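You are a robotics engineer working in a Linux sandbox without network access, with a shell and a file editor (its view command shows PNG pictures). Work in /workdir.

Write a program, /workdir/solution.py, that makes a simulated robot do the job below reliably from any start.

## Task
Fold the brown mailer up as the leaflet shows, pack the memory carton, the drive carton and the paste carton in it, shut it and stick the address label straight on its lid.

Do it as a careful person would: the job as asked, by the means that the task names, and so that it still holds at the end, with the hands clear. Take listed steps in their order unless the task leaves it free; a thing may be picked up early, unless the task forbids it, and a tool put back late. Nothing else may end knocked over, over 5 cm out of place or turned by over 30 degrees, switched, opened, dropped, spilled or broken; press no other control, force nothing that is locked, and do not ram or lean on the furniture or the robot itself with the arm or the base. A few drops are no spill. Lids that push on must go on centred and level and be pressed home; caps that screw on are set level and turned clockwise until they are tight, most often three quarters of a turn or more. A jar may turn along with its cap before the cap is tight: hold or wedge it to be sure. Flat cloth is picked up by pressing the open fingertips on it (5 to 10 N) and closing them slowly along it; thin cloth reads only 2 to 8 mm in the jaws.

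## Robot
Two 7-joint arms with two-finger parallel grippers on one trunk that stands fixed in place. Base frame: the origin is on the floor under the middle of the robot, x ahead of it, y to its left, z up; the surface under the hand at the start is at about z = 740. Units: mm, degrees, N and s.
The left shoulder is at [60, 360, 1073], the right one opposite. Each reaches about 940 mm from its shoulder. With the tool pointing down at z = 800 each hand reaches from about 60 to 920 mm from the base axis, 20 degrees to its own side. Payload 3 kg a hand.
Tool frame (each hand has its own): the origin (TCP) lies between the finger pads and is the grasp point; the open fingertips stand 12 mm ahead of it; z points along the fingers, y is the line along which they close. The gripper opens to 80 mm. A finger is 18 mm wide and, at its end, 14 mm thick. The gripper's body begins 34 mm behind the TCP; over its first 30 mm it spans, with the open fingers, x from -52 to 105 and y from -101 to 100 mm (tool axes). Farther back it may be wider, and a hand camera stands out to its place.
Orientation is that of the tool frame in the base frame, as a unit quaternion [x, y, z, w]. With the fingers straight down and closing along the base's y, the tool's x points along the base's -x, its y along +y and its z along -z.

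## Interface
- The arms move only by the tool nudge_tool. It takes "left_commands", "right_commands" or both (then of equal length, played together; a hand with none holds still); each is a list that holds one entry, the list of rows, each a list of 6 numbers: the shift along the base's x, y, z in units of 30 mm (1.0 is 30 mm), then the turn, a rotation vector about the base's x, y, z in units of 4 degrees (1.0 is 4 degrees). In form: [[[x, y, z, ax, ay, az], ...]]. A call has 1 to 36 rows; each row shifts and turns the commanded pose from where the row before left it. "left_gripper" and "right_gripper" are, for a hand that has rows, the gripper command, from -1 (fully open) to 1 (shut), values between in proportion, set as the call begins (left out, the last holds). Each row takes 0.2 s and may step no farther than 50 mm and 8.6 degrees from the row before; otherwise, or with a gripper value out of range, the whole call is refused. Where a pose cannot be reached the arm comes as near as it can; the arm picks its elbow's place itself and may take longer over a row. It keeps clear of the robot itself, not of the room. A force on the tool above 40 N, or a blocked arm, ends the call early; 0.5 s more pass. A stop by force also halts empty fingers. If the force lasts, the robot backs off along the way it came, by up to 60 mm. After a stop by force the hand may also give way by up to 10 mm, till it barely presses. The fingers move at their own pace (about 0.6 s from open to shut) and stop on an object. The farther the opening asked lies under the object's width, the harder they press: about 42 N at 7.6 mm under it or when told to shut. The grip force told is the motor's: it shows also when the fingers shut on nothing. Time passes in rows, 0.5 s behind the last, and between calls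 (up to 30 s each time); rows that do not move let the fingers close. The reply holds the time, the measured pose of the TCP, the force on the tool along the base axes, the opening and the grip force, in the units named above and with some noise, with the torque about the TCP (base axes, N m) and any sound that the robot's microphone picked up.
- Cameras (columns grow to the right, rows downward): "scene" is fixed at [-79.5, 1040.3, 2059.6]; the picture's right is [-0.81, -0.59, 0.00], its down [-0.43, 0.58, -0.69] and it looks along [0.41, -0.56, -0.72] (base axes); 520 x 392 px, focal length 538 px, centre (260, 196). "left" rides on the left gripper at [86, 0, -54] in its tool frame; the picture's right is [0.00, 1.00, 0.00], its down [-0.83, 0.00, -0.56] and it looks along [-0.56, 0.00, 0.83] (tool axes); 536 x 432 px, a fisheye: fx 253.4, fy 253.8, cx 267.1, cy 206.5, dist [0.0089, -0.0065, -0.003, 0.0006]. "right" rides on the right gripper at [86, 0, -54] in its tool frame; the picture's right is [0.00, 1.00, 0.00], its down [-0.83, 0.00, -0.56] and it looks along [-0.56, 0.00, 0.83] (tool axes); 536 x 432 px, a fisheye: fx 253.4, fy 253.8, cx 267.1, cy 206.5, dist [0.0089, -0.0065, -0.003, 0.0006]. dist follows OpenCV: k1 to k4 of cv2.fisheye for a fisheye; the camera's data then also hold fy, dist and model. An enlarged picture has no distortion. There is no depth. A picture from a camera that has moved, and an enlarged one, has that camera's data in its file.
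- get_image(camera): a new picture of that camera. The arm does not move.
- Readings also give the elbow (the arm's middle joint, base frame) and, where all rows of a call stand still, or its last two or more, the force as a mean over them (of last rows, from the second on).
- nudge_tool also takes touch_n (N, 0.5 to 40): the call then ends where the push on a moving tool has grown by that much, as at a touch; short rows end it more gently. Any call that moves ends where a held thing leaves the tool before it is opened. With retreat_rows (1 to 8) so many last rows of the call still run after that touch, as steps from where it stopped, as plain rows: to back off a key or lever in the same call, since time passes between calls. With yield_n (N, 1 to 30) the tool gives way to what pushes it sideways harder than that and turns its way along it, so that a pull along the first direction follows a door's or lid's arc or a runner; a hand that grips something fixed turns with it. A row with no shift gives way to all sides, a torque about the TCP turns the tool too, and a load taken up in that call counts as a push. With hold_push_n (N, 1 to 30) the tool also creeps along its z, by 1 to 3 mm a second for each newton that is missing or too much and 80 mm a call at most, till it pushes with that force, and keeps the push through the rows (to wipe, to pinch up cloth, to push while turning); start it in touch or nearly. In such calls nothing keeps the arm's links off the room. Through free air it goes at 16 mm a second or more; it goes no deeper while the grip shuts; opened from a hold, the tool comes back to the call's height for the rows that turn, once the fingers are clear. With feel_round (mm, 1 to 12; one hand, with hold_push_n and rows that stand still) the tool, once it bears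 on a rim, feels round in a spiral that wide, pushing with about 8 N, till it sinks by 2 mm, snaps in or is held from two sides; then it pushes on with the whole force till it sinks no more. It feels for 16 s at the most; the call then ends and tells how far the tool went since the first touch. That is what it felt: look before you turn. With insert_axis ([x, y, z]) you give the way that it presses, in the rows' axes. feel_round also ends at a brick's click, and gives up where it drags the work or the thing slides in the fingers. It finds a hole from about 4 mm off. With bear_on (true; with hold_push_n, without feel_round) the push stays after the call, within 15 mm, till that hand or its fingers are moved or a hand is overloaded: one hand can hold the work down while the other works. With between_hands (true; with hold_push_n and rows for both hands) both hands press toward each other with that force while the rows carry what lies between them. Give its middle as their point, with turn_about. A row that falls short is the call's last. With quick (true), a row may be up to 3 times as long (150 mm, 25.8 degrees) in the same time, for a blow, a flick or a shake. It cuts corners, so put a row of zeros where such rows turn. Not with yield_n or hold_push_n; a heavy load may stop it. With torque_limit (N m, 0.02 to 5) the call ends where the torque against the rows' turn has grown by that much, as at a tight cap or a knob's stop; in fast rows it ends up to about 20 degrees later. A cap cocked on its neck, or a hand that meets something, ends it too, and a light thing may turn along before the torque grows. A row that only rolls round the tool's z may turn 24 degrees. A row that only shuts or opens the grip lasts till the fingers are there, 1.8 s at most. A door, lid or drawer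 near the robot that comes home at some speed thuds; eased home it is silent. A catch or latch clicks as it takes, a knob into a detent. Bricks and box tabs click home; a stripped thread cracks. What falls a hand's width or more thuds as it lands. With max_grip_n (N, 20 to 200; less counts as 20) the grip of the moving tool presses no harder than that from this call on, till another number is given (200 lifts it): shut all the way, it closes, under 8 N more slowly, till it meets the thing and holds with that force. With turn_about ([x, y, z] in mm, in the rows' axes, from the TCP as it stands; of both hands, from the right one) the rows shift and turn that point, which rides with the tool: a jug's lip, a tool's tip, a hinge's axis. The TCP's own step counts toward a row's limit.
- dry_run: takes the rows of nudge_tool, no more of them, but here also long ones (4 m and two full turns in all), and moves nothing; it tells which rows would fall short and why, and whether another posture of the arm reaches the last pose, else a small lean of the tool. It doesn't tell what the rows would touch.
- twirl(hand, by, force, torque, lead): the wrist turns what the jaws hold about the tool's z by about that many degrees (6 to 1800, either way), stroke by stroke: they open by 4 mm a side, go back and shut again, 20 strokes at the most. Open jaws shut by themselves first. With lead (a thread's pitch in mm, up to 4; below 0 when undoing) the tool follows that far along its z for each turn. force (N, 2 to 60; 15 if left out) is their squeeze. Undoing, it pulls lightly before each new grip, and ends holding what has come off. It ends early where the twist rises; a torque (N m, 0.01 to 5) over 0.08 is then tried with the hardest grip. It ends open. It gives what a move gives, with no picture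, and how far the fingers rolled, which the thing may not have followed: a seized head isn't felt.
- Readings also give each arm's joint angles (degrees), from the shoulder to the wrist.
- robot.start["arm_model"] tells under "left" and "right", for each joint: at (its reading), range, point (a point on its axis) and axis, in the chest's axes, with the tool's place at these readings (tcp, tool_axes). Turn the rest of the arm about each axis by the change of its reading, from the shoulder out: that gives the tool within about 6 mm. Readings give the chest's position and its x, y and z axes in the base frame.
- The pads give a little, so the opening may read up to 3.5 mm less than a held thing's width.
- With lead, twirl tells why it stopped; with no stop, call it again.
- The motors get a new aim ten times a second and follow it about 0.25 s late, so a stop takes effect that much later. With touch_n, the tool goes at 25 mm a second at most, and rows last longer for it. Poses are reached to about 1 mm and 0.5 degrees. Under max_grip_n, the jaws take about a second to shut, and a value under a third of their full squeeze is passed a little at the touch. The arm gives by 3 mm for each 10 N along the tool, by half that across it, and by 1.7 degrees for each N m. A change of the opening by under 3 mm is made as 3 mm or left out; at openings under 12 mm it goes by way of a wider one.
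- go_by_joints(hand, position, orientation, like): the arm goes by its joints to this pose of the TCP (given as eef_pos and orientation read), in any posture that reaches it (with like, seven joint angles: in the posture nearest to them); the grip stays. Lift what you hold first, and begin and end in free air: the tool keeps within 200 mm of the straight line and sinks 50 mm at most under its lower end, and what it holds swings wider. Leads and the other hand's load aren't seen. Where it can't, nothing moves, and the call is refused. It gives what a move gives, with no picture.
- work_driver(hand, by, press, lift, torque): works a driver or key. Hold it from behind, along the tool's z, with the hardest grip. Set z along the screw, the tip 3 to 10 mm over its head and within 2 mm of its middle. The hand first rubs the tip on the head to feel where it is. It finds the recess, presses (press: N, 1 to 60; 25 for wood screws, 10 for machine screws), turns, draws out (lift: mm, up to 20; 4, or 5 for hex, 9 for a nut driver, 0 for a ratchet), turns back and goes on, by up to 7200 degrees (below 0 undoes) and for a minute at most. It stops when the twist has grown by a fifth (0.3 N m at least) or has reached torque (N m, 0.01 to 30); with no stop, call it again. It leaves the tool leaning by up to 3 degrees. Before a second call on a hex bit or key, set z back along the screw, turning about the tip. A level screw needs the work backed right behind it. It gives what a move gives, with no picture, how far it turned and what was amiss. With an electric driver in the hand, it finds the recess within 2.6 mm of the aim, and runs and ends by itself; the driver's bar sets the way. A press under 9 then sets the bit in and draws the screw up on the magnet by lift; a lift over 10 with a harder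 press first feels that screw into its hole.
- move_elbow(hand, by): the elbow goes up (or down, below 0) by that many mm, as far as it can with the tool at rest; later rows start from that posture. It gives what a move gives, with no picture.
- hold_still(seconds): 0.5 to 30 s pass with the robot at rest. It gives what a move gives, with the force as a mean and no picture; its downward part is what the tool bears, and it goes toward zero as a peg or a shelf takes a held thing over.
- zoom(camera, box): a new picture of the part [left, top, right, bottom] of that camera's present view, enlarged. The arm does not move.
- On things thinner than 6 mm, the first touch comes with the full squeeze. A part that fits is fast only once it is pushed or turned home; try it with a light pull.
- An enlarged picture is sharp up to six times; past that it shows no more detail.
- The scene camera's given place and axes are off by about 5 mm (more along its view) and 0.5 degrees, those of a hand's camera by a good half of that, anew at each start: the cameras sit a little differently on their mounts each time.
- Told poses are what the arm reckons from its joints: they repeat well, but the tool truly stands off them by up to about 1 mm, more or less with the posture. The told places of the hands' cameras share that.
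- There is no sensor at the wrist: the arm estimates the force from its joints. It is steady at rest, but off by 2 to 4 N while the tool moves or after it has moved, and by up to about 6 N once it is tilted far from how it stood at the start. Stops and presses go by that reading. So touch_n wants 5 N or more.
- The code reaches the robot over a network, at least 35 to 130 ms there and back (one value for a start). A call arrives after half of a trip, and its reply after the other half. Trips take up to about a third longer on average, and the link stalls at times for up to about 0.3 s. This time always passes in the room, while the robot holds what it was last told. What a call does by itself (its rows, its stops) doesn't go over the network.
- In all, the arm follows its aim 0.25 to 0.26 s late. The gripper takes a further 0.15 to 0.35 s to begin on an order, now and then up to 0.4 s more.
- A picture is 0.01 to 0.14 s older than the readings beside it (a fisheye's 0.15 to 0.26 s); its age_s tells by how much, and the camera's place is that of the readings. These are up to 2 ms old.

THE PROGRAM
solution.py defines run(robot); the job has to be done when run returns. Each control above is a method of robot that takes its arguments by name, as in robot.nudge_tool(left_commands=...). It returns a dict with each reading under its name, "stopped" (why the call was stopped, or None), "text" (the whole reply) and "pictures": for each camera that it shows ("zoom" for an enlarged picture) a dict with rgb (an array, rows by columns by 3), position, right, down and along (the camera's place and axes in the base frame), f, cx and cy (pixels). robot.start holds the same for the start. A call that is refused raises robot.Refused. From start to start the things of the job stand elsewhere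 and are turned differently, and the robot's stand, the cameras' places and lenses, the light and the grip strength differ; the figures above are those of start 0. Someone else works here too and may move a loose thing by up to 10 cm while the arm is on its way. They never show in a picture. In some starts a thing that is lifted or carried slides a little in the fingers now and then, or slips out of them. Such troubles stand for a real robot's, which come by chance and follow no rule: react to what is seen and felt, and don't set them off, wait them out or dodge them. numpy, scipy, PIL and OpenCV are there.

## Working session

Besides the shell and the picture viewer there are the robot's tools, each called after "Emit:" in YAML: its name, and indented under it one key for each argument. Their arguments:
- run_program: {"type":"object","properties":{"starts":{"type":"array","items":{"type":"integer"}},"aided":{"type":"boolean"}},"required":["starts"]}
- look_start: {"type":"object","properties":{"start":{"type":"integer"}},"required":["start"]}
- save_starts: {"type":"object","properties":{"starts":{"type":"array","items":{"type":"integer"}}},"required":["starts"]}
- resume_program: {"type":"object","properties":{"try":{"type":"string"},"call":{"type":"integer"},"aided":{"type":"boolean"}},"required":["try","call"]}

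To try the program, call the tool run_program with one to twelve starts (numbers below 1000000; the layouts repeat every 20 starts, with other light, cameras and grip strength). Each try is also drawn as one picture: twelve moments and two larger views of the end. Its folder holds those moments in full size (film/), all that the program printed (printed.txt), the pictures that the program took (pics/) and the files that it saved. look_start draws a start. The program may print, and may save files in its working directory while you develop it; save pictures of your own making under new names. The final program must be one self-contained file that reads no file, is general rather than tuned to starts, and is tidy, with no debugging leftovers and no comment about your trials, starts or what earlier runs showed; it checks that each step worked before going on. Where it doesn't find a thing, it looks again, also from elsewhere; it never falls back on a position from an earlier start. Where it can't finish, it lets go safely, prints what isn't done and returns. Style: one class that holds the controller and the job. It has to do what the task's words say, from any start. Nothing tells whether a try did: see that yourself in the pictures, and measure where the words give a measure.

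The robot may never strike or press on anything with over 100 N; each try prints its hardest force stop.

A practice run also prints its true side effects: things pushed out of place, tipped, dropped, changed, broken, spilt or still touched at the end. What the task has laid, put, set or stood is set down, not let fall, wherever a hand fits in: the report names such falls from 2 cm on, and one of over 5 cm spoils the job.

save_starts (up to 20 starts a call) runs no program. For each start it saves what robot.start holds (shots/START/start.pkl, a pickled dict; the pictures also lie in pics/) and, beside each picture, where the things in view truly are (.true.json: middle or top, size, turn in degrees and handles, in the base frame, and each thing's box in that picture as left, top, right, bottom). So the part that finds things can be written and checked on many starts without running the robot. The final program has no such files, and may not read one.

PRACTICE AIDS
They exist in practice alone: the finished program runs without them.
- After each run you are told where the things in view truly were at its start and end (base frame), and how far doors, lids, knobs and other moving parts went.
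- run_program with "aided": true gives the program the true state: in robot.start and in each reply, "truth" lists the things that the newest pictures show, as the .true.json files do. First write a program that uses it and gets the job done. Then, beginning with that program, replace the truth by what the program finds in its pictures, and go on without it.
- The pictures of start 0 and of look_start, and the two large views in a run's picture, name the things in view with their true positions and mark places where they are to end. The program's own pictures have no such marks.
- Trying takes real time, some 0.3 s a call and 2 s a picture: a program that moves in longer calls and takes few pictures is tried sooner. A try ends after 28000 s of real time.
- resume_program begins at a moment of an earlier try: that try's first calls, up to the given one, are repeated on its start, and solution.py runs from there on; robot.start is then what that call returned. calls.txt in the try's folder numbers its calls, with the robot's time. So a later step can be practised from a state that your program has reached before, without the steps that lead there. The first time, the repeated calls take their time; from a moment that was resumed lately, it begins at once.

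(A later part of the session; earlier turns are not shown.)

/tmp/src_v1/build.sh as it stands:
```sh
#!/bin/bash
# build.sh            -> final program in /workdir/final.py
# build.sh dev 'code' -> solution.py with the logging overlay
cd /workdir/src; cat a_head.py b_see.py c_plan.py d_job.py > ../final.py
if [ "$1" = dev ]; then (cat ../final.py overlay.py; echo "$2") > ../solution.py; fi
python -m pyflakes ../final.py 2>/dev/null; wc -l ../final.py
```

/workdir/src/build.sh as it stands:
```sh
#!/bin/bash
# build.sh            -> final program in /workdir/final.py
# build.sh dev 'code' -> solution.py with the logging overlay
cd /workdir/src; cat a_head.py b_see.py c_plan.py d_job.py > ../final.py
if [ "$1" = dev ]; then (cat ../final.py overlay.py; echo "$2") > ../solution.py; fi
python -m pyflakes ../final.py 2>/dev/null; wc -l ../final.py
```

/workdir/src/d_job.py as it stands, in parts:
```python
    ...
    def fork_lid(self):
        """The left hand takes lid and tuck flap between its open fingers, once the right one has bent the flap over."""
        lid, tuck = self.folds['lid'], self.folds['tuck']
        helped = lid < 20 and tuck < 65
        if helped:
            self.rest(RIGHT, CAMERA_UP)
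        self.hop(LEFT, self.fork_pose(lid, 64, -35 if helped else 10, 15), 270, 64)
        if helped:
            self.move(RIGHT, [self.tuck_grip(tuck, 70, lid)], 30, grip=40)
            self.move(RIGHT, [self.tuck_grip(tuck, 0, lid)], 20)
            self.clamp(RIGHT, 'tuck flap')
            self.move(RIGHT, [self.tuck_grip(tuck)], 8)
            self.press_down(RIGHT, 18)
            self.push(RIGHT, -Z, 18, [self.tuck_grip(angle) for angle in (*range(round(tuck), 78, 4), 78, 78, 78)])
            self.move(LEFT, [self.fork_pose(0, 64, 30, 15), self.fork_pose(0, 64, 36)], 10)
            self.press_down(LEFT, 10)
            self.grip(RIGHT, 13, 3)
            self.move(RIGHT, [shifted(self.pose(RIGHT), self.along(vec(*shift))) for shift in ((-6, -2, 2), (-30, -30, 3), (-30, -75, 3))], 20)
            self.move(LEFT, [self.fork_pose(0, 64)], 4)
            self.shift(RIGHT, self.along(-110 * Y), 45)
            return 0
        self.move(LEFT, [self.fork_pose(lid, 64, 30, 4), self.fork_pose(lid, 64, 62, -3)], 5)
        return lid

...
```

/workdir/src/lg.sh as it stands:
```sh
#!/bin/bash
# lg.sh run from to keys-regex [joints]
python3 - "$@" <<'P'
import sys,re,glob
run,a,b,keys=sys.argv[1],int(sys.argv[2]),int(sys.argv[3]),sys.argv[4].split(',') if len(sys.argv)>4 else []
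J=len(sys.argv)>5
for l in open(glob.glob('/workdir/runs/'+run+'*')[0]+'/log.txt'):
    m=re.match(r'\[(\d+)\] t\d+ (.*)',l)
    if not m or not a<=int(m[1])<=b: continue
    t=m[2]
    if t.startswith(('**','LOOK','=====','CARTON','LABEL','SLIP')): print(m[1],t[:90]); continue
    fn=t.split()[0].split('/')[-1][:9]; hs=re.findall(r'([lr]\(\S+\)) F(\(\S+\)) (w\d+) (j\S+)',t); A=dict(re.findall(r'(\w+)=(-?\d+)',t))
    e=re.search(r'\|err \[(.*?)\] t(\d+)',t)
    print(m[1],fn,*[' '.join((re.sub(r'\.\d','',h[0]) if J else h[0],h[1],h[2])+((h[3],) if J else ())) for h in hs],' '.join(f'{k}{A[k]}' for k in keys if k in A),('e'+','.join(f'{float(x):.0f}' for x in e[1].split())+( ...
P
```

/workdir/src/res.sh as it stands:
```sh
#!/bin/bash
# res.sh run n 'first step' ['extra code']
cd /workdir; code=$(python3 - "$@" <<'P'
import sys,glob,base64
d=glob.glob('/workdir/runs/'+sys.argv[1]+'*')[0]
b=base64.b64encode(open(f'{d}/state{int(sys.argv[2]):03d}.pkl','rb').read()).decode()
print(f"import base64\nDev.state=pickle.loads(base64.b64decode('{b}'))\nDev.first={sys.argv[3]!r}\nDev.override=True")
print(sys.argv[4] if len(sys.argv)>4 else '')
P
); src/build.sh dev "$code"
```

```bash
cd /workdir && cat src/b_see.py
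```

```text
    # ---- Pictures ----

    def develop(self, hand, picture):
        """A picture with its colour maps, its camera's data and the parts that the robot hides."""
        rgb = np.asarray(picture['rgb'], np.float32)
        white = np.median(rgb[-22:-4, 200:336].reshape(-1, 3), axis=0)
        view = {key: picture[key] for key in ('f', 'fy', 'cx', 'cy', 'dist')}
        view.update(hand=hand, at=vec(*picture['position']),
                    axes=np.column_stack([picture[key] for key in ('right', 'down', 'along')]))
        logs = np.log(cv2.GaussianBlur(rgb * (white.mean() / white), (0, 0), 0.7) + 10)
        patch = logs[20:290:3, 110:430:3].reshape(-1, 3)
        greys = patch[np.ptp(patch, axis=1) < 0.16]
        if len(greys) > 500:
            logs -= np.median(greys - greys.mean(1, keepdims=True), axis=0)
        red, green, blue = logs.transpose(2, 0, 1)
        view['logs'] = logs
        view['card'] = ramp(red - blue, 0.06, 0.42) * ramp(green - blue - 0.5 * (red - green), -0.02, 0.06) \
            * ramp(red - green, -0.06, 0.02)
        view['memory'] = ramp(green - np.maximum(red, blue), 0.08, 0.24)
        view['drive'] = ramp(np.minimum(blue - green, (blue - red) / 2), 0.04, 0.18)
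        view['paste'] = ramp(red - green - 1.5 * np.maximum(green - blue, 0), 0.05, 0.22)
        for name in CARTONS:
            view[name] = np.maximum(view[name], ndimage.binary_erosion(ndimage.binary_fill_holes(view[name] > 0.5)))
        view['light'] = ramp(np.exp(logs.mean(2) - np.median(patch)), 0.45, 1.55)
        hidden = np.ones(red.shape, np.uint8)
        cv2.circle(hidden, (int(view['cx']), int(view['cy'])), 262, 0, -1)
        hidden[[0, 1, -2, -1]] = hidden[:, [0, 1, -2, -1]] = 1
        view['round'] = 1 - hidden.astype(np.float32)
        for owner in HAND.values():
            balls = self.balls(self.pose(owner), self.opening(owner))
            if owner == hand:
                balls = balls[balls[:, 3] < 45][:-1]
            else:
                arm = np.linspace(balls[-2, :3], self.reading[owner + '_elbow'], 8)
                balls = np.vstack([balls, np.column_stack([arm, np.full(8, 85)])])
            spots = self.project(view, balls[:, :3])
            sizes = np.arcsin(np.minimum(balls[:, 3] / np.linalg.norm(balls[:, :3] - view['at'], axis=1), 1))
            for spot, size in zip(spots, sizes):
                cv2.circle(hidden, (int(spot[0]), int(spot[1])), int(1.05 * view['f'] * size + 2), 1, -1)
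        view['seen'] = 1 - hidden.astype(np.float32)
        return view

    @staticmethod
    def balls(pose, opening):
        """Balls (x, y, z, radius) that cover a hand: fingers, body, wrist and, last, the camera."""
        parts = [(0, s * (opening / 2 + 7 + 12 * t), 5 - 38 * t, 13 + 5 * t) for s in (1, -1) for t in np.linspace(0, 1, 4)]
        parts += [(0, y, -67, 44) for y in np.linspace(-68, 68, 5)]
        parts += [(0, 0, -118, 70), (0, 0, -165, 62), (0, 0, -215, 62), (88, 0, -54, 25)]
        parts = np.array(parts, float)
        return np.column_stack([parts[:, :3] @ pose[1].T + pose[0], parts[:, 3]])

    def project(self, view, points):
        """Pixels of base-frame points in a fisheye view, allowing for how the camera sits on its mount."""
        mount = self.mounts[view['hand']]
        local = ((points - view['at']) @ view['axes'] - mount[:3]) @ turn(mount[3:], 1)
        radius = np.hypot(local[..., 0], local[..., 1]) + 1e-9
        angle = np.arctan2(radius, local[..., 2])
        bent = angle * np.polyval([*view['dist'][::-1], 1], np.minimum(angle, 1.4) ** 2) / radius
        return np.stack([view['cx'] - 0.5 + view['f'] * bent * local[..., 0],
                         view['cy'] - 0.5 + view['fy'] * bent * local[..., 1]], axis=-1)

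    @staticmethod
    def sample(image, pixels, order=1):
        return ndimage.map_coordinates(image, [pixels[..., 1], pixels[..., 0]], order=order)

    @staticmethod
    def outline(corners, step=4.0):
        """Points along a closed polygon."""
        corners = np.array(corners, float)
        return np.vstack([np.linspace(a, b, int(np.linalg.norm(b - a) / step) + 1, endpoint=False)
                          for a, b in zip(corners, np.roll(corners, -1, axis=0))])

    @staticmethod
    def spread(faces, step):
        """Points inside convex faces."""
        points = np.vstack([face.mean(0) + share * (face - face.mean(0)) for face in faces for share in (0.3, 0.6, 0.88)])
        return points[np.unique(np.round(points / step), axis=0, return_index=True)[1]]

    @staticmethod
    def placed(points, place):
        """Points of a thing that stands on the table at (x, y, heading)."""
        return points @ turn(Z, place[2]).T + vec(place[0], place[1], TABLE)

    def mailer_faces(self, folds, eye=None):
        """Outline of each panel in the mailer's frame: the face that shows from the eye, else the middle."""
        moves, faces = {}, {}
        for name, (parent, crease, axis, _) in PANELS.items():
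            rotation, shift = moves.get(parent, (np.eye(3), np.zeros(3)))
            if parent:
                bend, pivot = turn(axis, folds.get(name, 0)), vec(*crease, HALF)
                rotation, shift = rotation @ bend, shift + rotation @ (pivot - bend @ pivot)
            moves[name] = rotation, shift
            faces[name] = self.rims[name] @ rotation.T + shift
            if eye is not None:
                faces[name] += HALF * np.sign((eye - faces[name][0]) @ rotation[:, 2]) * rotation[:, 2]
        return faces

    def carton_faces(self, size):
        """The coloured faces of a carton; a white stripe runs along its top."""
        a, b, height = size[0] / 2, size[1] / 2, size[2]
        foot = oblong(-a, a, -b, b)
        faces = [[(*p, height) for p in oblong(-a, a, -0.2 * b, b)]]
        faces += [[(*p, 0), (*q, 0), (*q, height), (*p, height)] for p, q in zip(foot, foot[1:] + foot[:1])]
        return [self.outline(face, 3) for face in faces]

    def locate(self, views, colour, shape, inside, outside, guess, span, step, tries=4):
        """Looks for a thing within the span (x, y, heading) of the guess.

        The inside points should show the colour and the outside ones should not. Gives its place
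        and a score, which is above 0.5 for a good match.
        """
        maps = [(cv2.GaussianBlur(view[colour], (0, 0), 1.5) * 2 - 1) * view['seen'] for view in views]
        points = np.vstack([inside, outside])
        weights = np.r_[np.full(len(inside), 0.5 / len(inside)), np.full(len(outside), -0.5 / len(outside))]

        def ranked(centre, span, step):
            xs, ys, headings = (c + np.arange(-int(s / d), int(s / d) + 1) * d for c, s, d in zip(centre, span, step))
            shifts = np.stack(np.meshgrid(xs, ys, [TABLE], indexing='ij'), axis=-1).reshape(-1, 1, 3)
            scores = np.array([sum(self.sample(image, self.project(view, points @ turn(Z, heading).T + shifts), 0) @ weights
                                   for view, image in zip(views, maps)) for heading in headings])
            return [(scores[k].max(), vec(*shifts[scores[k].argmax(), 0, :2], wrap(headings[k])))
                    for k in np.argsort(-scores.max(1))]

        step, found = vec(*step), []
        for _, start in ranked(guess, span, step)[:tries]:
            start = ranked(start, step * 1.01, step / 3)[0][1]
            place, agree, _ = self.fit(views, colour, shape, start, (10, 10, 8))
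            seen = sum(self.sample(view['seen'], self.project(view, self.placed(points, place)), 0) @ abs(weights) for view in views)
            found.append(((ranked(place, (0, 0, 0), step)[0][0] / max(seen, 0.4) + agree) / 2, place))
        score, place = max(found, key=lambda entry: entry[0])
        return place, score

    def edges(self, view, colour, faces, reach):
        """Where the picture has the edges that belong to the silhouette of the faces.

        Gives the indices of the outline points that found one, their normals and the edges' offsets
        along them, and how many points were looking.
        """
        rings = [self.project(view, face) for face in faces]
        filled = np.zeros(view['seen'].shape, np.uint8)
        for ring in rings:
            cv2.fillPoly(filled, [np.round(ring * 8).astype(np.int32)], 1, shift=3)
        pixels = np.vstack(rings)
        tangents = np.vstack([np.roll(ring, -1, axis=0) - np.roll(ring, 1, axis=0) for ring in rings])
        normals = tangents[:, ::-1] * (1, -1) / (np.linalg.norm(tangents, axis=1, keepdims=True) + 1e-9)
        ahead, behind = (sum(self.sample(filled, pixels + s * k * normals, 0).astype(int) for k in (2, 4)) for s in (1, -1))
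        normals *= np.sign(behind - ahead)[:, None]
        steps = np.arange(-reach - 3, reach + 3.1, 0.5)
        lines = pixels[:, None] + steps[:, None] * normals[:, None]
        index = np.flatnonzero((abs(behind - ahead) == 2) & (self.sample(view['seen'], lines, 0).min(1) > 0))
        slope = -ndimage.gaussian_filter1d(self.sample(view[colour], lines[index]), 2, axis=1, order=1, mode='nearest')
        peak = (slope * np.exp(-0.5 * (steps / reach) ** 2))[:, 5:-5].argmax(1) + 5
        before, top, after = (slope[np.arange(len(index)), peak + k] for k in (-1, 0, 1))
        found = (top > (0.02 if colour == 'light' else 0.04)) & (top > 0.97 * np.maximum(before, after))
        offsets = steps[peak] + np.clip(0.25 * (after - before) / np.maximum(2 * top - before - after, 1e-6), -0.5, 0.5)
        keep = index[found]
        return keep, normals[keep], (pixels[keep] * normals[keep]).sum(1) + offsets[found], len(index)

    def fit(self, views, colour, shape, guess, slack, reaches=(10, 5, 3, 2)):
        """Fits the values of shape(values, view), a list of faces, to the edges of a colour map.

        The slack tells how far each value may be off. Gives the values, the share of the outline that
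        agrees with them, and how uncertain each value remains.
        """
        guess, slack = np.array(guess, float), np.array(slack, float)
        values = guess.copy()
        for reach in reaches:
            matches = [self.edges(view, colour, shape(values, view), reach) for view in views]

            def misses(trial):
                return np.concatenate([(self.project(view, np.vstack(shape(trial, view))[keep]) * normals).sum(1) - aims
                                       for view, (keep, normals, aims, _) in zip(views, matches)])

            miss = misses(values)
            slopes = np.column_stack([(misses(values + nudge) - miss) / 0.05 for nudge in 0.05 * np.eye(len(values))])
            change = np.zeros(len(values))
            for scale in np.geomspace(reach, reach / 4, 5):
                weights = 0.3 / (1 + ((miss + slopes @ change) / scale) ** 2) ** 2
                normal = slopes.T * weights @ slopes + np.diag(slack ** -2)
                change = -np.linalg.solve(normal, slopes.T * weights @ miss + (values - guess) / slack ** 2)
            values = values + change
        agree = np.count_nonzero(abs(misses(values)) < 1.6) / max(sum(match[3] for match in matches), 25)
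        return values, agree, np.sqrt(np.diag(np.linalg.inv(normal)))

    def mailer_shape(self, values, view, folds):
        eye = (view['at'] - vec(values[0], values[1], TABLE)) @ turn(Z, values[2])
        return [self.placed(face, values) for face in self.mailer_faces(folds, eye).values()]

    def calibrate(self, views, place):
        """Finds how both cameras sit on their mounts from views of the flat blank, and the blank's place."""
        def shape(values, view):
            self.mounts = {LEFT: values[3:9], RIGHT: values[9:]}
            return self.mailer_shape(values, view, {})

        values, agree, _ = self.fit(views, 'card', shape, [*place, *np.zeros(12)],
                                    [30, 30, 10] + [3, 3, 3, 0.35, 0.35, 0.35] * 2, (10, 6, 4, 3, 2, 2))
        return values[:3], agree

    def find_mailer(self, views, guess, span):
        faces = self.mailer_faces(self.folds).values()
        low, high = np.vstack(list(faces)).min(0) - 25, np.vstack(list(faces)).max(0) + 25
        outside = self.outline([(*p, 0) for p in oblong(low[0], high[0], low[1], high[1])], 60)
        return self.locate(views, 'card', lambda values, view: self.mailer_shape(values, view, self.folds),
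                           self.spread(faces, 28), outside, guess, span, (24, 24, 10), 2)

    def silhouette(self, view, place, folds):
        filled = np.zeros(view['seen'].shape, np.uint8)
        for face in self.mailer_shape(place, view, folds):
            cv2.fillPoly(filled, [np.round(self.project(view, face) * 8).astype(np.int32)], 1, shift=3)
        return filled

    def overlap(self, views, place):
        """How well the mailer at a place covers the card that the views show near it, from 0 to 1."""
        shared = either = 0
        for view in views:
            filled = self.silhouette(view, place, self.folds)
            near = cv2.dilate(filled, np.ones((31, 31), np.uint8)) * view['seen']
            card = np.maximum(view['card'], filled * np.max([view[name] for name in CARTONS], axis=0)) > 0.4
            shared += (near * (card & (filled > 0))).sum()
            either += (near * (card | (filled > 0))).sum()
        return shared / max(either, 2000)

    def scan(self, views, names):
        """The angles of the named folds, in coarse steps, at which the mailer's silhouette covers the card best."""
        gains = [(np.minimum(view['card'], 0.8) - 0.4) * view['seen'] for view in views]

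        def score(angles):
            folds = {**self.folds, **dict(zip(names, angles))}
            return sum((self.silhouette(view, self.place, folds) * gain).sum() for view, gain in zip(views, gains)) \
                - 0.5 * sum(abs(folds[name] - self.folds[name]) for name in names)

        expected = tuple(self.folds[name] for name in names)
        return dict(zip(names, max([expected, *itertools.product(range(0, 121, 12), repeat=len(names))], key=score)))

    def refine(self, views, slack, folds=()):
        """Fits the mailer's place and the named folds; the raised lid and its flaps may be a little off meanwhile."""
        names = [*folds, *(name for name in LOOSE if name not in folds and self.folds['back'] > 25)]
        values = self.fit(views, 'card', lambda values, view: self.mailer_shape(values, view, {**self.folds, **dict(zip(names, values[3:]))}),
                          [*self.place, *(self.folds[name] for name in names)],
                          [slack, slack, slack / 2] + [8 if name in folds else LOOSE[name] for name in names])[0]
        self.place = values[:3]
        self.folds.update(zip(folds, values[3:]))

    def look(self, *hands, folds=()):
        """Updates the mailer's place and the named folds from new pictures. Gives how far it was from its last place."""
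        views, before = [self.picture(hand) for hand in hands], self.place
        self.refine(views, 6)
        if self.overlap(views, self.place) < 0.8:
            self.place = max(self.place, self.find_mailer(views, before, (125, 125, 40))[0], key=lambda place: self.overlap(views, place))
        if folds:
            self.folds.update(self.scan(views, folds))
            self.refine(views, 4, folds)
        if self.overlap(views, self.place) < 0.65:
            self.place = before
            raise RuntimeError('the mailer is not seen')
        if self.holder:
            self.hold(self.holder, self.held_by)
        return self.distance(before, self.place)

    @staticmethod
    def distance(place, other):
        return np.hypot(*(place - other)[:2]) + 1.5 * abs(wrap(place[2] - other[2]))

    def find_carton(self, views, name, guess, span):
        length, width, height = CARTONS[name][0]
        faces = self.carton_faces(CARTONS[name][0])
        outside = self.outline([(*p, height / 2) for p in oblong(-length / 2 - 14, length / 2 + 14, -width / 2 - 14, width / 2 + 14)], 14)
        return self.locate(views, name, lambda values, view: [self.placed(face, values) for face in faces],
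                           self.spread(faces, 11), outside, guess, (span, span, 170), (12, 12, 20))

    def find_label(self, views, guess, span):
        """The label lies on the black feeder; its heading runs from its free end toward the feeder."""
        face = self.outline([(*p, LABEL_HEIGHT) for p in oblong(-42.5, 42.5, -30, 30)], 3)
        dark = [(u, v, LABEL_HEIGHT) for u in range(-2, 95, 12) for v in range(-48, 49, 12) if abs(v) > 38 or u > 50]
        return self.locate(views, 'light', lambda values, view: [self.placed(face, values)],
                           self.spread([face], 11), dark, guess, span, (14, 14, 14), 6)

    def map_table(self, views):
        """Finds the table's near and right edges and where the bare table ends at the back."""
        ring = self.placed(self.outline([(*p, 0) for p in oblong(-100, 270, -200, 200)], 10), self.place)
        votes = np.zeros(GRID.shape[:2])
        for view in views:
            logs = cv2.GaussianBlur(view['logs'], (0, 0), 1.2)
            slope = np.hypot(*(cv2.Sobel(logs, cv2.CV_32F, 1 - k, k) / 8 for k in (0, 1))).max(2)
            smooth = (slope < 0.015) & (view['seen'] > 0) & (view['card'] < 0.3)
            patches, _ = ndimage.label(ndimage.binary_opening(smooth, iterations=2))
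            hits = np.bincount(self.sample(patches, self.project(view, ring), 0), minlength=patches.max() + 1)
            hits[0] = 0
            bare = ndimage.binary_dilation((hits >= 4)[patches], iterations=3)
            pixels = self.project(view, GRID)
            votes += self.sample(view['seen'], pixels, 0) * (3.0 * self.sample(bare, pixels, 0) - 2)
        bare = ndimage.binary_opening(votes > 0, iterations=2)
        things = np.vstack([self.carton_rim(name, place) for name, place in self.cartons.items()]
                           + [self.placed(self.rims['floor'], self.place)])
        self.near_edge, self.right_edge = (self.table_edge(views, things.min(0), axis) for axis in (0, 1))
        things = np.vstack([things, self.feeder_rim(), *(self.placed(rim, self.place) for rim in self.rims.values())])
        bare[tuple(np.clip((things - GRID[0, 0])[:, :2] // CELL, 0, np.subtract(bare.shape, 1)).astype(int).T)] = True
        ends = ndimage.grey_closing(np.where(bare, GRID[..., 0], 0).max(0), 30)
        self.back = np.column_stack([ends, GRID[0, :, 1:]])[(ends > things[:, 0].mean()) & (GRID[0, :, 1] > self.right_edge + 35)][::2]

    def table_edge(self, views, corner, axis):
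        """The first straight edge that crosses an axis, going down that axis from a point on the table."""
        down, across = np.eye(3)[axis], np.eye(3)[1 - axis]
        lines = vec(*corner[:2], TABLE) - np.arange(-5, 200, 2.5)[:, None, None] * down + np.linspace(0, 550, 60)[:, None] * across
        marks = counts = shown = 0
        for view in views:
            inner, outer = (self.project(view, lines + k * down) for k in (5, -5))
            seen = self.sample(view['seen'], inner, 0) * self.sample(view['seen'], outer, 0)
            things = np.max([view[name] for name in CARTONS], axis=0)
            bare = seen * (self.sample(np.maximum(view['card'], things), inner, 0) < 0.3) * (self.sample(things, outer, 0) < 0.3)
            contrast = np.max([abs(self.sample(logs, inner) - self.sample(logs, outer)) for logs in view['logs'].transpose(2, 0, 1)], axis=0)
            marks, counts, shown = marks + (bare * ramp(contrast, 0.02, 0.08)).sum(1), counts + bare.sum(1), shown + seen.sum(1)
        return lines[np.argmax(marks / np.maximum(counts, 0.4 * shown + 10) > 0.6), 0, axis] - 5

    def carton_rim(self, name, place, room=0):
        length, width, _ = CARTONS[name][0]
        return self.placed(self.outline([(*p, 0) for p in oblong(-length / 2, length / 2, -width / 2 - room, width / 2 + room)], 12), place)

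    def feeder_rim(self):
        half = [(-43, 30), (-19, 30), (-19, 60), (100, 60)]
        return self.placed(self.outline([(*p, 0) for p in half + mirrored(half, 1, -1)[::-1]], 12), self.label)
```

```bash
cd /workdir && cat src/c_plan.py; src/res.sh 082_start174 489 'shut the lid' 'Dev.override=False'; ls runs | tail -14
```

```text
    # ---- Room to work ----

    @staticmethod
    def zone(polygons):
        """Distance to a set of polygons in the mailer's frame, below zero inside, on a raster of 2 mm."""
        free = np.ones((600, 600), np.uint8)
        for polygon in polygons:
            cv2.fillPoly(free, [np.round(np.array(polygon) / 2 + 300).astype(np.int32)], 0)
        return 2 * (ndimage.distance_transform_edt(free) - ndimage.distance_transform_edt(1 - free))

    @staticmethod
    def gaps(zone, points, places):
        """Distances from base-frame points to a zone, with the mailer at each of the places."""
        offsets = (points[:, 0] - places[..., :1]) + 1j * (points[:, 1] - places[..., 1:2])
        local = offsets * np.exp(-1j * np.radians(places[..., 2:]))
        return zone[tuple(np.clip(part / 2 + 300.5, 0, 599).astype(int) for part in (local.imag, local.real))]

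    @staticmethod
    def carton_grip(heading):
        return downward(wrap(2 * (heading + 110)) / 2 - 110, 5)

    def route(self, goals, bulge):
        """Places that the blank passes on its way to each goal."""
        shares = np.linspace(0, 1, 13)[1:, None]
        change = goals[..., None, :] - self.place
        change[..., 2] = wrap(change[..., 2])
        return self.place + shares * change + np.sin(np.pi * shares) * vec(*bulge, 0)

    def plan(self):
        """Chooses where to fold the blank, its way there, and new places for cartons that are in the way."""
        blank, hands, fingers, lid = (self.zone(polygons) for polygons in (BLANK, BLANK + HANDS, BLANK + FINGERS, BESIDE_BOX))
        goals = np.stack(np.meshgrid(np.arange(400, 601, 10.0), np.arange(-160, 261, 10.0), np.arange(-20, 31, 5.0)), -1).reshape(-1, 3)
        feeder = self.feeder_rim()
        costs = (((goals - WORK_PLACE) / (40, 110, 15)) ** 2).sum(1)
        costs += 12 * lack(10, abs(goals[:, 2] - 0.06 * goals[:, 1])) ** 2
        for side, hand in HAND.items():
            for u, v, wanted, weight in WRISTS:
                wrists = goals[:, :2] + polar(goals[:, 2], u, side * v).T
                costs += weight * lack(np.linalg.norm(wrists - SHOULDER[hand], axis=1), wanted) ** 2
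        costs += lack(self.gaps(hands, feeder, goals).min(1), 18) ** 2 + lack(self.gaps(hands, self.back, goals).min(1), 5) ** 2
        for corner in oblong(-40, 30, -240, 240) + oblong(-90, 30, -100, 100):
            spots = goals[:, :2] + polar(goals[:, 2], *corner).T
            costs += lack(spots[:, 0] - self.near_edge, 0) ** 2 + lack(spots[:, 1] - self.right_edge, 15) ** 2
        goals, costs = goals[np.argsort(costs)[:1500]], np.sort(costs)[:1500]
        in_way = {name: (self.gaps(fingers, self.carton_rim(name, place), goals).min(1) < 7)
                  | (self.gaps(lid, place[None], goals)[:, 0] < 0)
                  | (np.linalg.norm(place[:2] - SHOULDER[RIGHT]) > REACH + 15) for name, place in self.cartons.items()}
        options = []
        for bulge in [(0, 0)] + [polar(angle, size) for size in (35, 70, 110) for angle in range(0, 360, 45)]:
            routes = self.route(goals, bulge)
            total = costs + np.hypot(*bulge) / 40 + lack(routes[..., 0].min(1) - self.near_edge, 35) ** 2
            for points, wanted in ((feeder, 8), (self.back, 0)):
                wanted = min(wanted, self.gaps(blank, points, self.place).min())
                total += lack(self.gaps(blank, points, routes).min((1, 2)), wanted) ** 2
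            moved = {name: in_way[name] | (self.gaps(blank, self.carton_rim(name, place), routes).min((1, 2)) < 5)
                     for name, place in self.cartons.items()}
            total += 1.5 * sum(moved.values())
            options += [(total[k], routes[k], [name for name in moved if moved[name][k]]) for k in np.argsort(total)[:300]]
        options.sort(key=lambda option: option[0])
        for cost, route, names in options[:1] + options[1:40:3] + options[40:3000:25]:
            places = dict(self.cartons)
            for name in names:
                places[name] = self.parking(name, places, route, blank, fingers, lid)
                if places[name] is None:
                    break
            else:
                return route, {name: places[name] for name in names}, cost
        raise RuntimeError('there is no room to fold the mailer')

    def parking(self, name, places, route, blank, fingers, lid):
        """The nearest place where a carton is out of the way and easy to pick up again, or None."""
        spots = GRID[::2, ::2].reshape(-1, 3)
        reach = np.linalg.norm(spots[:, :2] - SHOULDER[RIGHT], axis=1)
        keep = (reach < REACH - 10) & (self.gaps(lid, spots, route[-1]) > 8) & (self.gaps(fingers, spots, route[-1]) > 20)
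        keep &= ((spots - vec(*route[-1, :2], TABLE)) @ turn(Z, route[-1, 2]))[:, 1] < -120
        keep &= spots[:, 0] < np.interp(spots[:, 1], self.back[:, 1], ndimage.minimum_filter1d(self.back[:, 0], 21)) - 70
        spots, best = spots[keep & (spots[:, 0] > self.near_edge) & (spots[:, 1] > self.right_edge)], (np.inf, None)
        for heading in range(0, 180, 30):
            rims, rooms = (spots[:, None] + self.carton_rim(name, (0, 0, heading), room) * (1, 1, 0) for room in (0, 22))

            def gap(zone, where, points=rims):
                return self.gaps(zone, points.reshape(-1, 3), where).reshape(len(where), *points.shape[:2]).min((0, 2))

            free = (rims[..., 0].min(1) > self.near_edge + 5) & (rims[..., 1].min(1) > self.right_edge + 5)
            cramp = NEAR - np.linalg.norm((spots - WRIST * self.carton_grip(heading)[:, 2])[:, :2] - SHOULDER[RIGHT], axis=1)
            free &= cramp < 86
            free &= (gap(fingers, route[-1:]) > 12) & (gap(blank, np.vstack([self.place, route])) > 12)
            for other, place in places.items():
                if other != name:
                    length, width, _ = CARTONS[other][0]
                    local = abs((rooms - vec(*place[:2], TABLE)) @ turn(Z, place[2]))
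                    free &= np.maximum(local[..., 0] - length / 2, local[..., 1] - width / 2).min(1) > 14
            costs = np.linalg.norm(spots[:, :2] - places[name][:2], axis=1) + abs(wrap(2 * (heading - places[name][2]))) / 6
            costs += 4 * np.maximum(cramp - 15, 0)
            if free.any() and costs[free].min() < best[0]:
                best = costs[free].min(), vec(*spots[free][costs[free].argmin(), :2], heading)
        return best[1]

    def box_place(self):
        """Where the packed box suits both arms and leaves them room."""
        goals = np.stack(np.meshgrid(np.arange(420, 561, 10.0), np.arange(-120, 201, 10.0), (0, 5, 10)), -1).reshape(-1, 3)
        zone = self.zone(SHUTTING)
        costs = (((goals - BOX_PLACE) / (20, 50, 6)) ** 2).sum(1)
        costs += lack(self.gaps(zone, self.feeder_rim(), goals).min(1), 15) ** 2 + lack(self.gaps(zone, self.back, goals).min(1), 0) ** 2 / 4
        costs += lack(goals[:, 0] - self.near_edge, 60) ** 2 + lack(goals[:, 1] - self.right_edge, 130) ** 2
        return goals[costs.argmin()]
1637 ../final.py
080_start141
081_start141
082_start160
082_start162
082_start163
082_start165
082_start166
082_start167
082_start168
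082_start169
082_start173
082_start174
082_start177
082_start178
```

Emit:
resume_program:
  try: "082_start174"
  call: 489
  aided: true

```text
start 174: the program ran to its end; ended at 928 s after 120 calls; force stops 0; side effects: none; picture: runs/083_start174/film.png
truly, at the start (base frame, mm): brown mailer middle [451.0, 35.0, 741.0], turned -82.0 degrees; memory carton middle [798.0, -246.0, 748.0], turned 85.0 degrees; brown mailer inside top [455.0, 36.0, 743.0], turned -82.0 degrees; drive carton middle [484.0, -247.0, 748.0], turned 158.0 degrees; paste carton middle [646.0, -228.0, 748.0], turned -40.0 degrees; address label middle [600.0, 312.0, 815.0], turned -72.0 degrees; brown mailer left back ear middle [522.0, 167.0, 741.0], turned to 0.0 degrees (shut 90.0, open 0.0); brown mailer left outer wall middle [432.0, 166.0, 741.0], turned to -0.0 degrees (shut 90.0, open 0.0); brown mailer left wall top middle [427.0, 203.0, 741.0], turned to 0.0 degrees (shut 90.0, open 0.0); brown mailer left lid wing middle [613.0, 172.0, 741.0], turned to 0.0 degrees (shut 90.0, open 0.0); brown mailer left inner wall middle [422.0, 240.0, 741.0], turned to 0.0 degrees (shut 90.0, open 0.0); brown mailer back wall middle [541.0, 48.0, 741.0], turned to -0.0 degrees (shut 90.0, open 0.0); label feeder middle [639.0, 325.0, 777.0], turned -72.0 degrees; brown mailer lid middle [629.0, 61.0, 741.0], turned to -0.0 degrees (shut 90.0, open 0.0); brown mailer left front ear middle [346.0, 141.0, 741.0], turned to -0.0 degrees (shut 90.0, open 0.0); brown mailer front wall middle [362.0, 22.0, 741.0], turned to -0.0 degrees (shut 90.0, open 0.0)
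truly, at the end (base frame, mm): address label middle [493.0, -38.0, 809.0], turned -84.0 degrees; brown mailer right wall top middle [503.0, -115.0, 810.0], turned to 86.8 degrees (shut 90.0, open 0.0); brown mailer left wall top middle [489.0, 75.0, 810.0], turned to 86.9 degrees (shut 90.0, open 0.0); brown mailer right outer wall middle [503.0, -118.0, 776.0], turned to 89.6 degrees (shut 90.0, open 0.0); brown mailer left outer wall middle [489.0, 78.0, 776.0], turned to 89.6 degrees (shut 90.0, open 0.0); brown mailer right inner wall middle [502.0, -111.0, 776.0], turned to 92.6 degrees (shut 90.0, open 0.0); brown mailer left inner wall middle [489.0, 71.0, 776.0], turned to 92.5 degrees (shut 90.0, open 0.0); label feeder middle [638.0, 324.0, 777.0], turned -72.0 degrees; brown mailer lid middle [496.0, -20.0, 807.0], turned to 91.5 degrees (shut 90.0, open 0.0); brown mailer front wall middle [439.0, -24.0, 775.0], turned to 89.4 degrees (shut 90.0, open 0.0)
truly, parts that move: brown mailer left back ear turns from 90 (shut) to 0 (open) degrees: 0 at the start, 0 to 148.7 on the way, 89.5 at the end; brown mailer left outer wall turns from 90 (shut) to 0 (open) degrees: -0 at the start, -1.2 to 90.4 on the way, 89.6 at the end; brown mailer left wall top turns from 90 (shut) to 0 (open) degrees: 0 at the start, -0.6 to 90.8 on the way, 86.9 at the end; brown mailer left lid wing turns from 90 (shut) to 0 (open) degrees: 0 at the start, -1.5 to 157.3 on the way, 89.1 at the end; brown mailer left inner wall turns from 90 (shut) to 0 (open) degrees: 0 at the start, 0 to 137.9 on the way, 92.5 at the end; brown mailer back wall turns from 90 (shut) to 0 (open) degrees: -0 at the start, -0 to 91.1 on the way, 90.9 at the end; brown mailer lid turns from 90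 (shut) to 0 (open) degrees: -0 at the start, -2.9 to 91.5 on the way, 91.5 at the end; brown mailer left front ear turns from 90 (shut) to 0 (open) degrees: -0 at the start, -14.4 to 153.8 on the way, 89.5 at the end
609 calls, 3 notes
```

```bash
cd /workdir; src/lg.sh 083_start174 489 560 L,TF,e
```

```text
489 ===== shut the lid
490 rest r(15.0,-294.2,300.1) (1,-2,2) w0  e-1,-1,0 
491 swing r(9.6,-342.8,309.5) (-2,-1,2) w0  e-1,-1,0 
492 hop l(57.2,13.6,282.7) (-0,0,-1) w63  e-1,-1,0 
493 hop l(56.1,13.4,247.2) (1,-1,-0) w63  e-1,-1,0 
494 fork_lid r(50.7,-147.2,241.9) (0,-3,4) w40  e-1,-1,0 
495 fork_lid r(51.2,-79.9,223.4) (0,-3,2) w40  e-1,-1,0 
496 grip r(51.3,-79.8,223.4) (1,-2,3) w3 L2 e-1,-1,0 
497 fork_lid r(56.7,-80.1,223.6) (-1,-2,4) w3  e-0,-1,0 
498 push r(57.2,-79.9,223.5) (-1,-2,19) w3  e-0,-1,0 
499 push r(12.5,-79.8,186.8) (-1,-1,13) w3 L5 TF77 e-1,-1,0 t3 
500 fork_lid l(48.7,13.9,176.2) (4,-1,0) w64 L2 TF78 e-1,-1,0 t1 
501 push l(48.6,14.3,167.5) (2,1,10) w65 TF81 e-1,-1,0 
502 grip r(10.9,-79.6,186.3) (0,-1,3) w12 L2 TF82 e-1,-1,0 
503 fork_lid r(-18.0,-154.9,185.9) (2,-2,2) w12 L2 TF82 e-1,-1,0 
504 fork_lid l(46.6,13.7,151.6) (-1,1,6) w64 L4 TF104 e-1,-1,0 
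505 fork_lid r(-17.5,-265.4,185.6) (3,1,4) w12 L4 TF104 e-1,0,0 
506 rest r(0.4,-317.0,300.3) (0,-1,2) w12 L4 TF104 e-1,-1,0 
507 swing r(9.6,-342.6,309.8) (-1,-2,3) w12 L4 TF104 e-1,0,0 
508 tuck_in r(-0.6,-230.1,169.6) (-2,-1,3) w80 L4 TF104 e-1,0,0 
510 LOOK ('right',) [0.98, 0.98] moved 5.8 err [ 2.  -0.4 -1.4] lid 5/4 tuck 102/104
511 tuck_in l(47.2,13.4,151.4) (-1,-0,3) w64 L2 TF106 e1,1,-1 
512 tuck_in l(-1.4,13.5,126.6) (4,-1,3) w64 L32 TF114 e4,1,-1 
513 tuck_in l(0.6,13.5,126.1) (-0,-2,3) w54 L32 TF126 e6,1,-0 
513 HELD   
514 tuck_in l(1.1,13.1,124.9) (-4,-0,11) w54 L33 TF127 e6,2,-0 
516 LOOK ('right',) [0.98, 0.97] moved 5.9 err [ 2.   0.4 -1.5] lid 37/33 tuck 120/127
517 tuck_in l(-13.9,13.2,100.8) (-0,-2,8) w54 L56 TF128 e5,2,-0 
518 tuck_in l(-19.1,13.5,96.0) (1,-2,8) w60 L64 TF119 e5,2,-0 
519 tuck_in l(-29.0,14.0,93.0) (2,-2,5) w80 L68 TF104 e7,1,-0 
520 tuck_in l(-30.8,14.1,85.1) (-2,-1,4) w80 L86 TF94 e7,1,-0 
521 tuck_in l(-31.0,14.8,123.2) (0,-2,-2) w80 L74 TF102 e7,1,-0 
523 LOOK ('right',) [0.96, 0.98] moved 8.7 err [-1.1  0.  -0.1] lid 75/74
524 hop l(-31.9,0.3,129.3) (1,-2,-1) w0 L74 TF102 e-1,0,-0 
525 shut_lid l(-31.1,0.6,87.1) (-0,-1,4) w0 L87 TF93 e-2,0,-0 
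526 push l(-30.9,0.4,79.7) (-3,3,18) w0 L92 TF88 e-2,0,-0 
527 shut_lid l(-31.7,0.3,160.0) (-1,-3,-2) w0 L91 TF88 e-2,0,-0 
528 hop l(-26.2,255.1,180.9) (-0,-4,-1) w0  e-2,0,-0 
529 hop r(-25.2,-255.0,179.9) (-1,-3,-1) w80  e-2,0,-0 
533 LOOK ('left', 'right') [0.97, 0.97] moved 2.4 err [-0.5 -1.3 -0.3] lid 92/91
533 ===== stick the label on
534 rest l(35.9,336.4,300.9) (-0,-1,-0) w0 L91 TF88 e-0,-1,-0 
535 swing l(68.9,377.5,309.7) (-1,-3,-1) w0 L91 TF88 e-0,-1,-0 
536 hop l(127.0,326.7,185.2) (0,-3,-0) w80 L91 e-0,-1,-0 
538 LABEL [599.7 313.6  18.4] 0.57 [-0.3  1.6  0.4]
539 swing l(46.7,305.5,212.9) (1,-5,-1) w80  e-0,-1,-0 
540 take_labe l(50.8,308.7,94.5) (2,-5,-0) w50  e-0,-1,-0 
541 take_labe l(92.3,320.2,95.1) (-0,-4,-2) w50  e-0,-1,-0 
542 grip l(92.1,319.8,94.8) (3,-6,-5) w0  e-0,-1,-0 
543 ** JUMP address label [ 8.  3. 40.]
543 take_labe l(108.4,323.9,153.3) (1,-5,-3) w0  e-0,-1,-0 
544 ** JUMP address label [-14.  -4.  69.]
544 take_labe l(95.0,321.6,222.1) (0,-5,-1) w0 L91 TF88 e-0,-1,-0 
545 rest r(5.8,-311.8,300.6) (-0,-1,2) w80  e-0,-1,-0 
546 swing r(23.0,-340.7,309.7) (-2,1,1) w80  e-0,-1,-0 
547 stick_lab l(-16.1,-17.1,248.8) (1,-3,-0) w0 L91 TF88 e-0,-1,-0 
548 stick_lab r(99.6,-260.1,220.8) (-2,-1,4) w80 L91 TF88 e-0,-1,-0 
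550 LOOK ('right',) [0.95, 0.95] moved 3.1 err [-0.2  1.2  0.1]
551 stick_lab l(-12.9,-17.1,165.5) (0,-3,0) w0 L91 TF88 e-0,1,0 
552 stick_lab r(165.0,-60.7,190.6) (-1,-2,2) w80 L91 TF88 e-0,1,0 
554 LOOK ('right',) [0.94, 0.94] moved 3.2 err [ 0.1 -2.   0.1]
556 SLIP [-3.9 -6.2 -1.3] {'name': 'address label', 'centre': [506.0, -39.0, 875.0], 'size': [
557 stick_lab l(-30.8,-13.0,98.8) (1,-2,0) w0 L91 TF88 e0,-2,0 
558 stick_lab l(-31.8,-13.0,90.3) (0,-3,0) w0 L91 TF88 e0,-2,0 
559 stick_lab r(10.2,-19.4,88.2) (-0,-5,3) w0 L91 TF88 e0,-2,0 
560 push r(10.9,-19.2,84.3) (-0,-4,12) w0 L91 TF88 e0,-2,0 
```

```bash
cd /workdir; src/lg.sh 082_start174 496 506 L,TF,e; echo; src/lg.sh 082_start160 503 513 L,TF,e; echo;  src/lg.sh 082_start165 505 514 L,TF,e; for s in 162 163 166 167 169 173 177 178; do grep -m1 'fork_lid/push' runs/082_start$s/log.txt >/dev/null; grep 'fork_lid/push r' runs/082_start$s/log.txt | head -1 | sed 's/j[-0-9,]* e[-0-9,]*//' | cut -c1-70,200-330; done
```

```text
496 grip r(51.1,-80.1,224.0) (1,-1,3) w3 L2 e-0,-1,0 
497 fork_lid r(56.4,-79.5,224.1) (0,-0,4) w3  e-0,-1,0 
498 push r(56.9,-79.6,224.1) (1,0,18) w3  e-0,-1,0 
499 ** JUMP brown mailer [16.  2.  0.]
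499 push r(12.9,-79.5,185.9) (-2,-1,12) w3 L8 TF72 e-16,-3,0 
500 fork_lid l(51.2,14.3,177.1) (8,-2,3) w64 L8 TF72 e-15,-3,-1 
501 push l(51.8,14.7,168.2) (7,-0,5) w64 L7 TF72 e-15,-3,-1 
502 grip r(12.3,-80.0,182.5) (1,-2,2) w12 L10 TF66 e-15,-2,-1 
503 fork_lid r(-18.1,-155.1,186.5) (2,2,2) w12 L10 TF65 e-15,-2,-1 
504 fork_lid l(45.9,13.2,152.7) (2,-3,9) w66 L15 TF86 e-15,-2,-1 
505 fork_lid r(-18.5,-265.7,185.9) (2,-1,3) w12 L15 TF88 e-14,-2,-1 
506 rest r(0.3,-317.3,301.4) (3,1,1) w12 L14 TF91 e-12,-3,-1 

503 grip r(50.7,-79.3,223.1) (-1,3,4) w2 L2 e0,-2,-0 
504 fork_lid r(55.9,-79.8,223.2) (-1,3,5) w2  e0,-1,-0 
505 push r(57.4,-79.5,223.3) (-1,2,18) w2  e0,-1,-0 
506 ** JUMP brown mailer [21.  1.  0.]
506 push r(13.0,-79.1,185.6) (-2,3,13) w2 L10 TF68 e-21,-2,-0 
507 fork_lid l(50.4,14.7,176.7) (5,1,1) w65 L10 TF68 e-21,-2,-0 
508 push l(51.5,14.5,166.8) (6,2,4) w65 L11 TF67 e-20,-3,-1 
509 grip r(9.2,-79.4,185.2) (-0,5,6) w13 L12 TF63 e-19,-2,-1 
510 fork_lid r(-21.4,-153.7,190.7) (-0,3,4) w13 L13 TF62 e-19,-2,-1 
511 fork_lid l(45.1,13.3,152.8) (-1,2,11) w66 L19 TF77 e-19,-2,-1 
512 fork_lid r(-21.5,-265.1,190.3) (1,4,5) w13 L20 TF77 e-19,-2,-1 
513 rest r(25.8,-334.9,300.5) (0,5,6) w13 L20 TF77 e-19,-2,-1 

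505 grip r(51.2,-79.3,223.5) (1,-2,3) w2 L2 e0,-1,0 
506 fork_lid r(56.3,-79.6,223.4) (0,-3,4) w2  e0,-1,0 
507 push r(57.2,-79.7,223.5) (1,-4,17) w2  e0,-1,0 
508 ** JUMP brown mailer [16.  1.  0.]
508 push r(12.9,-79.2,186.6) (-1,-2,12) w2 L8 TF70 e-16,-2,0 
509 fork_lid l(49.9,14.2,176.1) (6,-0,1) w65 L8 TF70 e-16,-2,-1 
510 push l(50.7,14.7,167.0) (6,-0,6) w65 L8 TF71 e-16,-2,-1 
511 grip r(10.2,-79.5,185.4) (1,-0,4) w13 L11 TF68 e-16,-2,-1 
512 fork_lid r(-17.7,-154.7,186.5) (1,-1,4) w13 L11 TF67 e-16,-2,-1 
513 fork_lid l(46.8,13.4,151.5) (2,1,9) w66 L14 TF90 e-15,-2,-1 
514 fork_lid r(-17.9,-264.8,186.8) (2,-2,3) w13 L14 TF91 e-15,-2,-1 
[493] t779 tuck_in/fork_lid/push r(12.7,-79.1,186.2) F(-1,0,15) w2  BW
[496] t794 tuck_in/fork_lid/push r(13.5,-80.0,186.7) F(2,-3,13) w2  BW
[498] t821 tuck_in/fork_lid/push r(13.5,-79.5,186.7) F(-0,1,13) w2  BW
[484] t756 tuck_in/fork_lid/push r(15.0,-79.6,186.0) F(-2,3,12) w2  FW
[508] t795 tuck_in/fork_lid/push r(13.3,-79.7,186.6) F(-0,2,13) w3  BW
[485] t760 tuck_in/fork_lid/push r(13.8,-78.8,185.8) F(2,-2,14) w2  FW
[516] t848 tuck_in/fork_lid/push r(14.6,-79.4,186.1) F(-1,0,14) w2  BW
[529] t829 tuck_in/fork_lid/push r(12.8,-79.7,186.4) F(-2,-2,12) w3  B
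```

```bash
cd /workdir; src/res.sh 082_start174 489 'shut the lid' "Dev.override=False; Dev.last='stick'"; sed -i 's/self.push(RIGHT, -Z, 18, \[self.tuck_grip(angle) for angle in (\*range(round(tuck), 78, 4), 78, 78, 78)\])/self.push(RIGHT, -Z, 13, [self.tuck_grip(angle) for angle in (*range(round(tuck), 78, 8), 78, 78, 78)])/' solution.py; grep -n 'self.push(RIGHT, -Z' solution.py
```

```text
1637 ../final.py
1365:            self.push(RIGHT, -Z, 13, [self.tuck_grip(angle) for angle in (*range(round(tuck), 78, 8), 78, 78, 78)])
```

Emit:
resume_program:
  try: "082_start174"
  call: 489
  aided: true

```text
start 174: the program ran to its end; ended at 814 s after 47 calls; force stops 0; side effects: none; picture: runs/084_start174/film.png
truly, at the start (base frame, mm): brown mailer middle [451.0, 35.0, 741.0], turned -82.0 degrees; memory carton middle [798.0, -246.0, 748.0], turned 85.0 degrees; brown mailer inside top [455.0, 36.0, 743.0], turned -82.0 degrees; drive carton middle [484.0, -247.0, 748.0], turned 158.0 degrees; paste carton middle [646.0, -228.0, 748.0], turned -40.0 degrees; address label middle [600.0, 312.0, 815.0], turned -72.0 degrees; brown mailer left back ear middle [522.0, 167.0, 741.0], turned to 0.0 degrees (shut 90.0, open 0.0); brown mailer left outer wall middle [432.0, 166.0, 741.0], turned to -0.0 degrees (shut 90.0, open 0.0); brown mailer left wall top middle [427.0, 203.0, 741.0], turned to 0.0 degrees (shut 90.0, open 0.0); brown mailer left lid wing middle [613.0, 172.0, 741.0], turned to 0.0 degrees (shut 90.0, open 0.0); brown mailer left inner wall middle [422.0, 240.0, 741.0], turned to 0.0 degrees (shut 90.0, open 0.0); brown mailer back wall middle [541.0, 48.0, 741.0], turned to -0.0 degrees (shut 90.0, open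 0.0); label feeder middle [639.0, 325.0, 777.0], turned -72.0 degrees; brown mailer lid middle [629.0, 61.0, 741.0], turned to -0.0 degrees (shut 90.0, open 0.0); brown mailer left front ear middle [346.0, 141.0, 741.0], turned to -0.0 degrees (shut 90.0, open 0.0); brown mailer front wall middle [362.0, 22.0, 741.0], turned to -0.0 degrees (shut 90.0, open 0.0)
truly, at the end (base frame, mm): address label middle [600.0, 312.0, 815.0], turned -72.0 degrees; brown mailer left wall top middle [494.0, 77.0, 810.0], turned to 86.8 degrees (shut 90.0, open 0.0); brown mailer right wall top middle [519.0, -112.0, 810.0], turned to 86.8 degrees (shut 90.0, open 0.0); brown mailer left outer wall middle [494.0, 80.0, 776.0], turned to 89.6 degrees (shut 90.0, open 0.0); brown mailer right outer wall middle [520.0, -116.0, 776.0], turned to 89.6 degrees (shut 90.0, open 0.0); brown mailer left inner wall middle [495.0, 73.0, 776.0], turned to 92.5 degrees (shut 90.0, open 0.0); brown mailer right inner wall middle [519.0, -108.0, 776.0], turned to 92.6 degrees (shut 90.0, open 0.0); label feeder middle [639.0, 325.0, 777.0], turned -72.0 degrees; brown mailer lid middle [507.0, -18.0, 807.0], turned to 91.5 degrees (shut 90.0, open 0.0); brown mailer front wall middle [450.0, -25.0, 775.0], turned to 89.4 degrees (shut 90.0, open 0.0); blue memory module middle [672.0, 505.0, 753.0], turned -90.0 degrees
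truly, parts that move: brown mailer left back ear turns from 90 (shut) to 0 (open) degrees: 0 at the start, 0 to 0 on the way, 0 at the end; brown mailer left outer wall turns from 90 (shut) to 0 (open) degrees: -0 at the start, -0 to 89.6 on the way, 89.6 at the end; brown mailer left wall top turns from 90 (shut) to 0 (open) degrees: 0 at the start, 0 to 87.3 on the way, 86.8 at the end; brown mailer left lid wing turns from 90 (shut) to 0 (open) degrees: 0 at the start, 0 to 89.1 on the way, 89.1 at the end; brown mailer left inner wall turns from 90 (shut) to 0 (open) degrees: 0 at the start, 0 to 92.5 on the way, 92.5 at the end; brown mailer back wall turns from 90 (shut) to 0 (open) degrees: -0 at the start, -0 to 91.1 on the way, 90.9 at the end; brown mailer lid turns from 90 (shut) to 0 (open) degrees: -0 at the start, -0 to 91.5 on the way, 91.5 at the end; brown mailer left front ear turns from 90 (shut) to 0 (open) degrees: -0 at the start, -0 to -0 on the way, -0 at the end
536 calls, 2 notes
```

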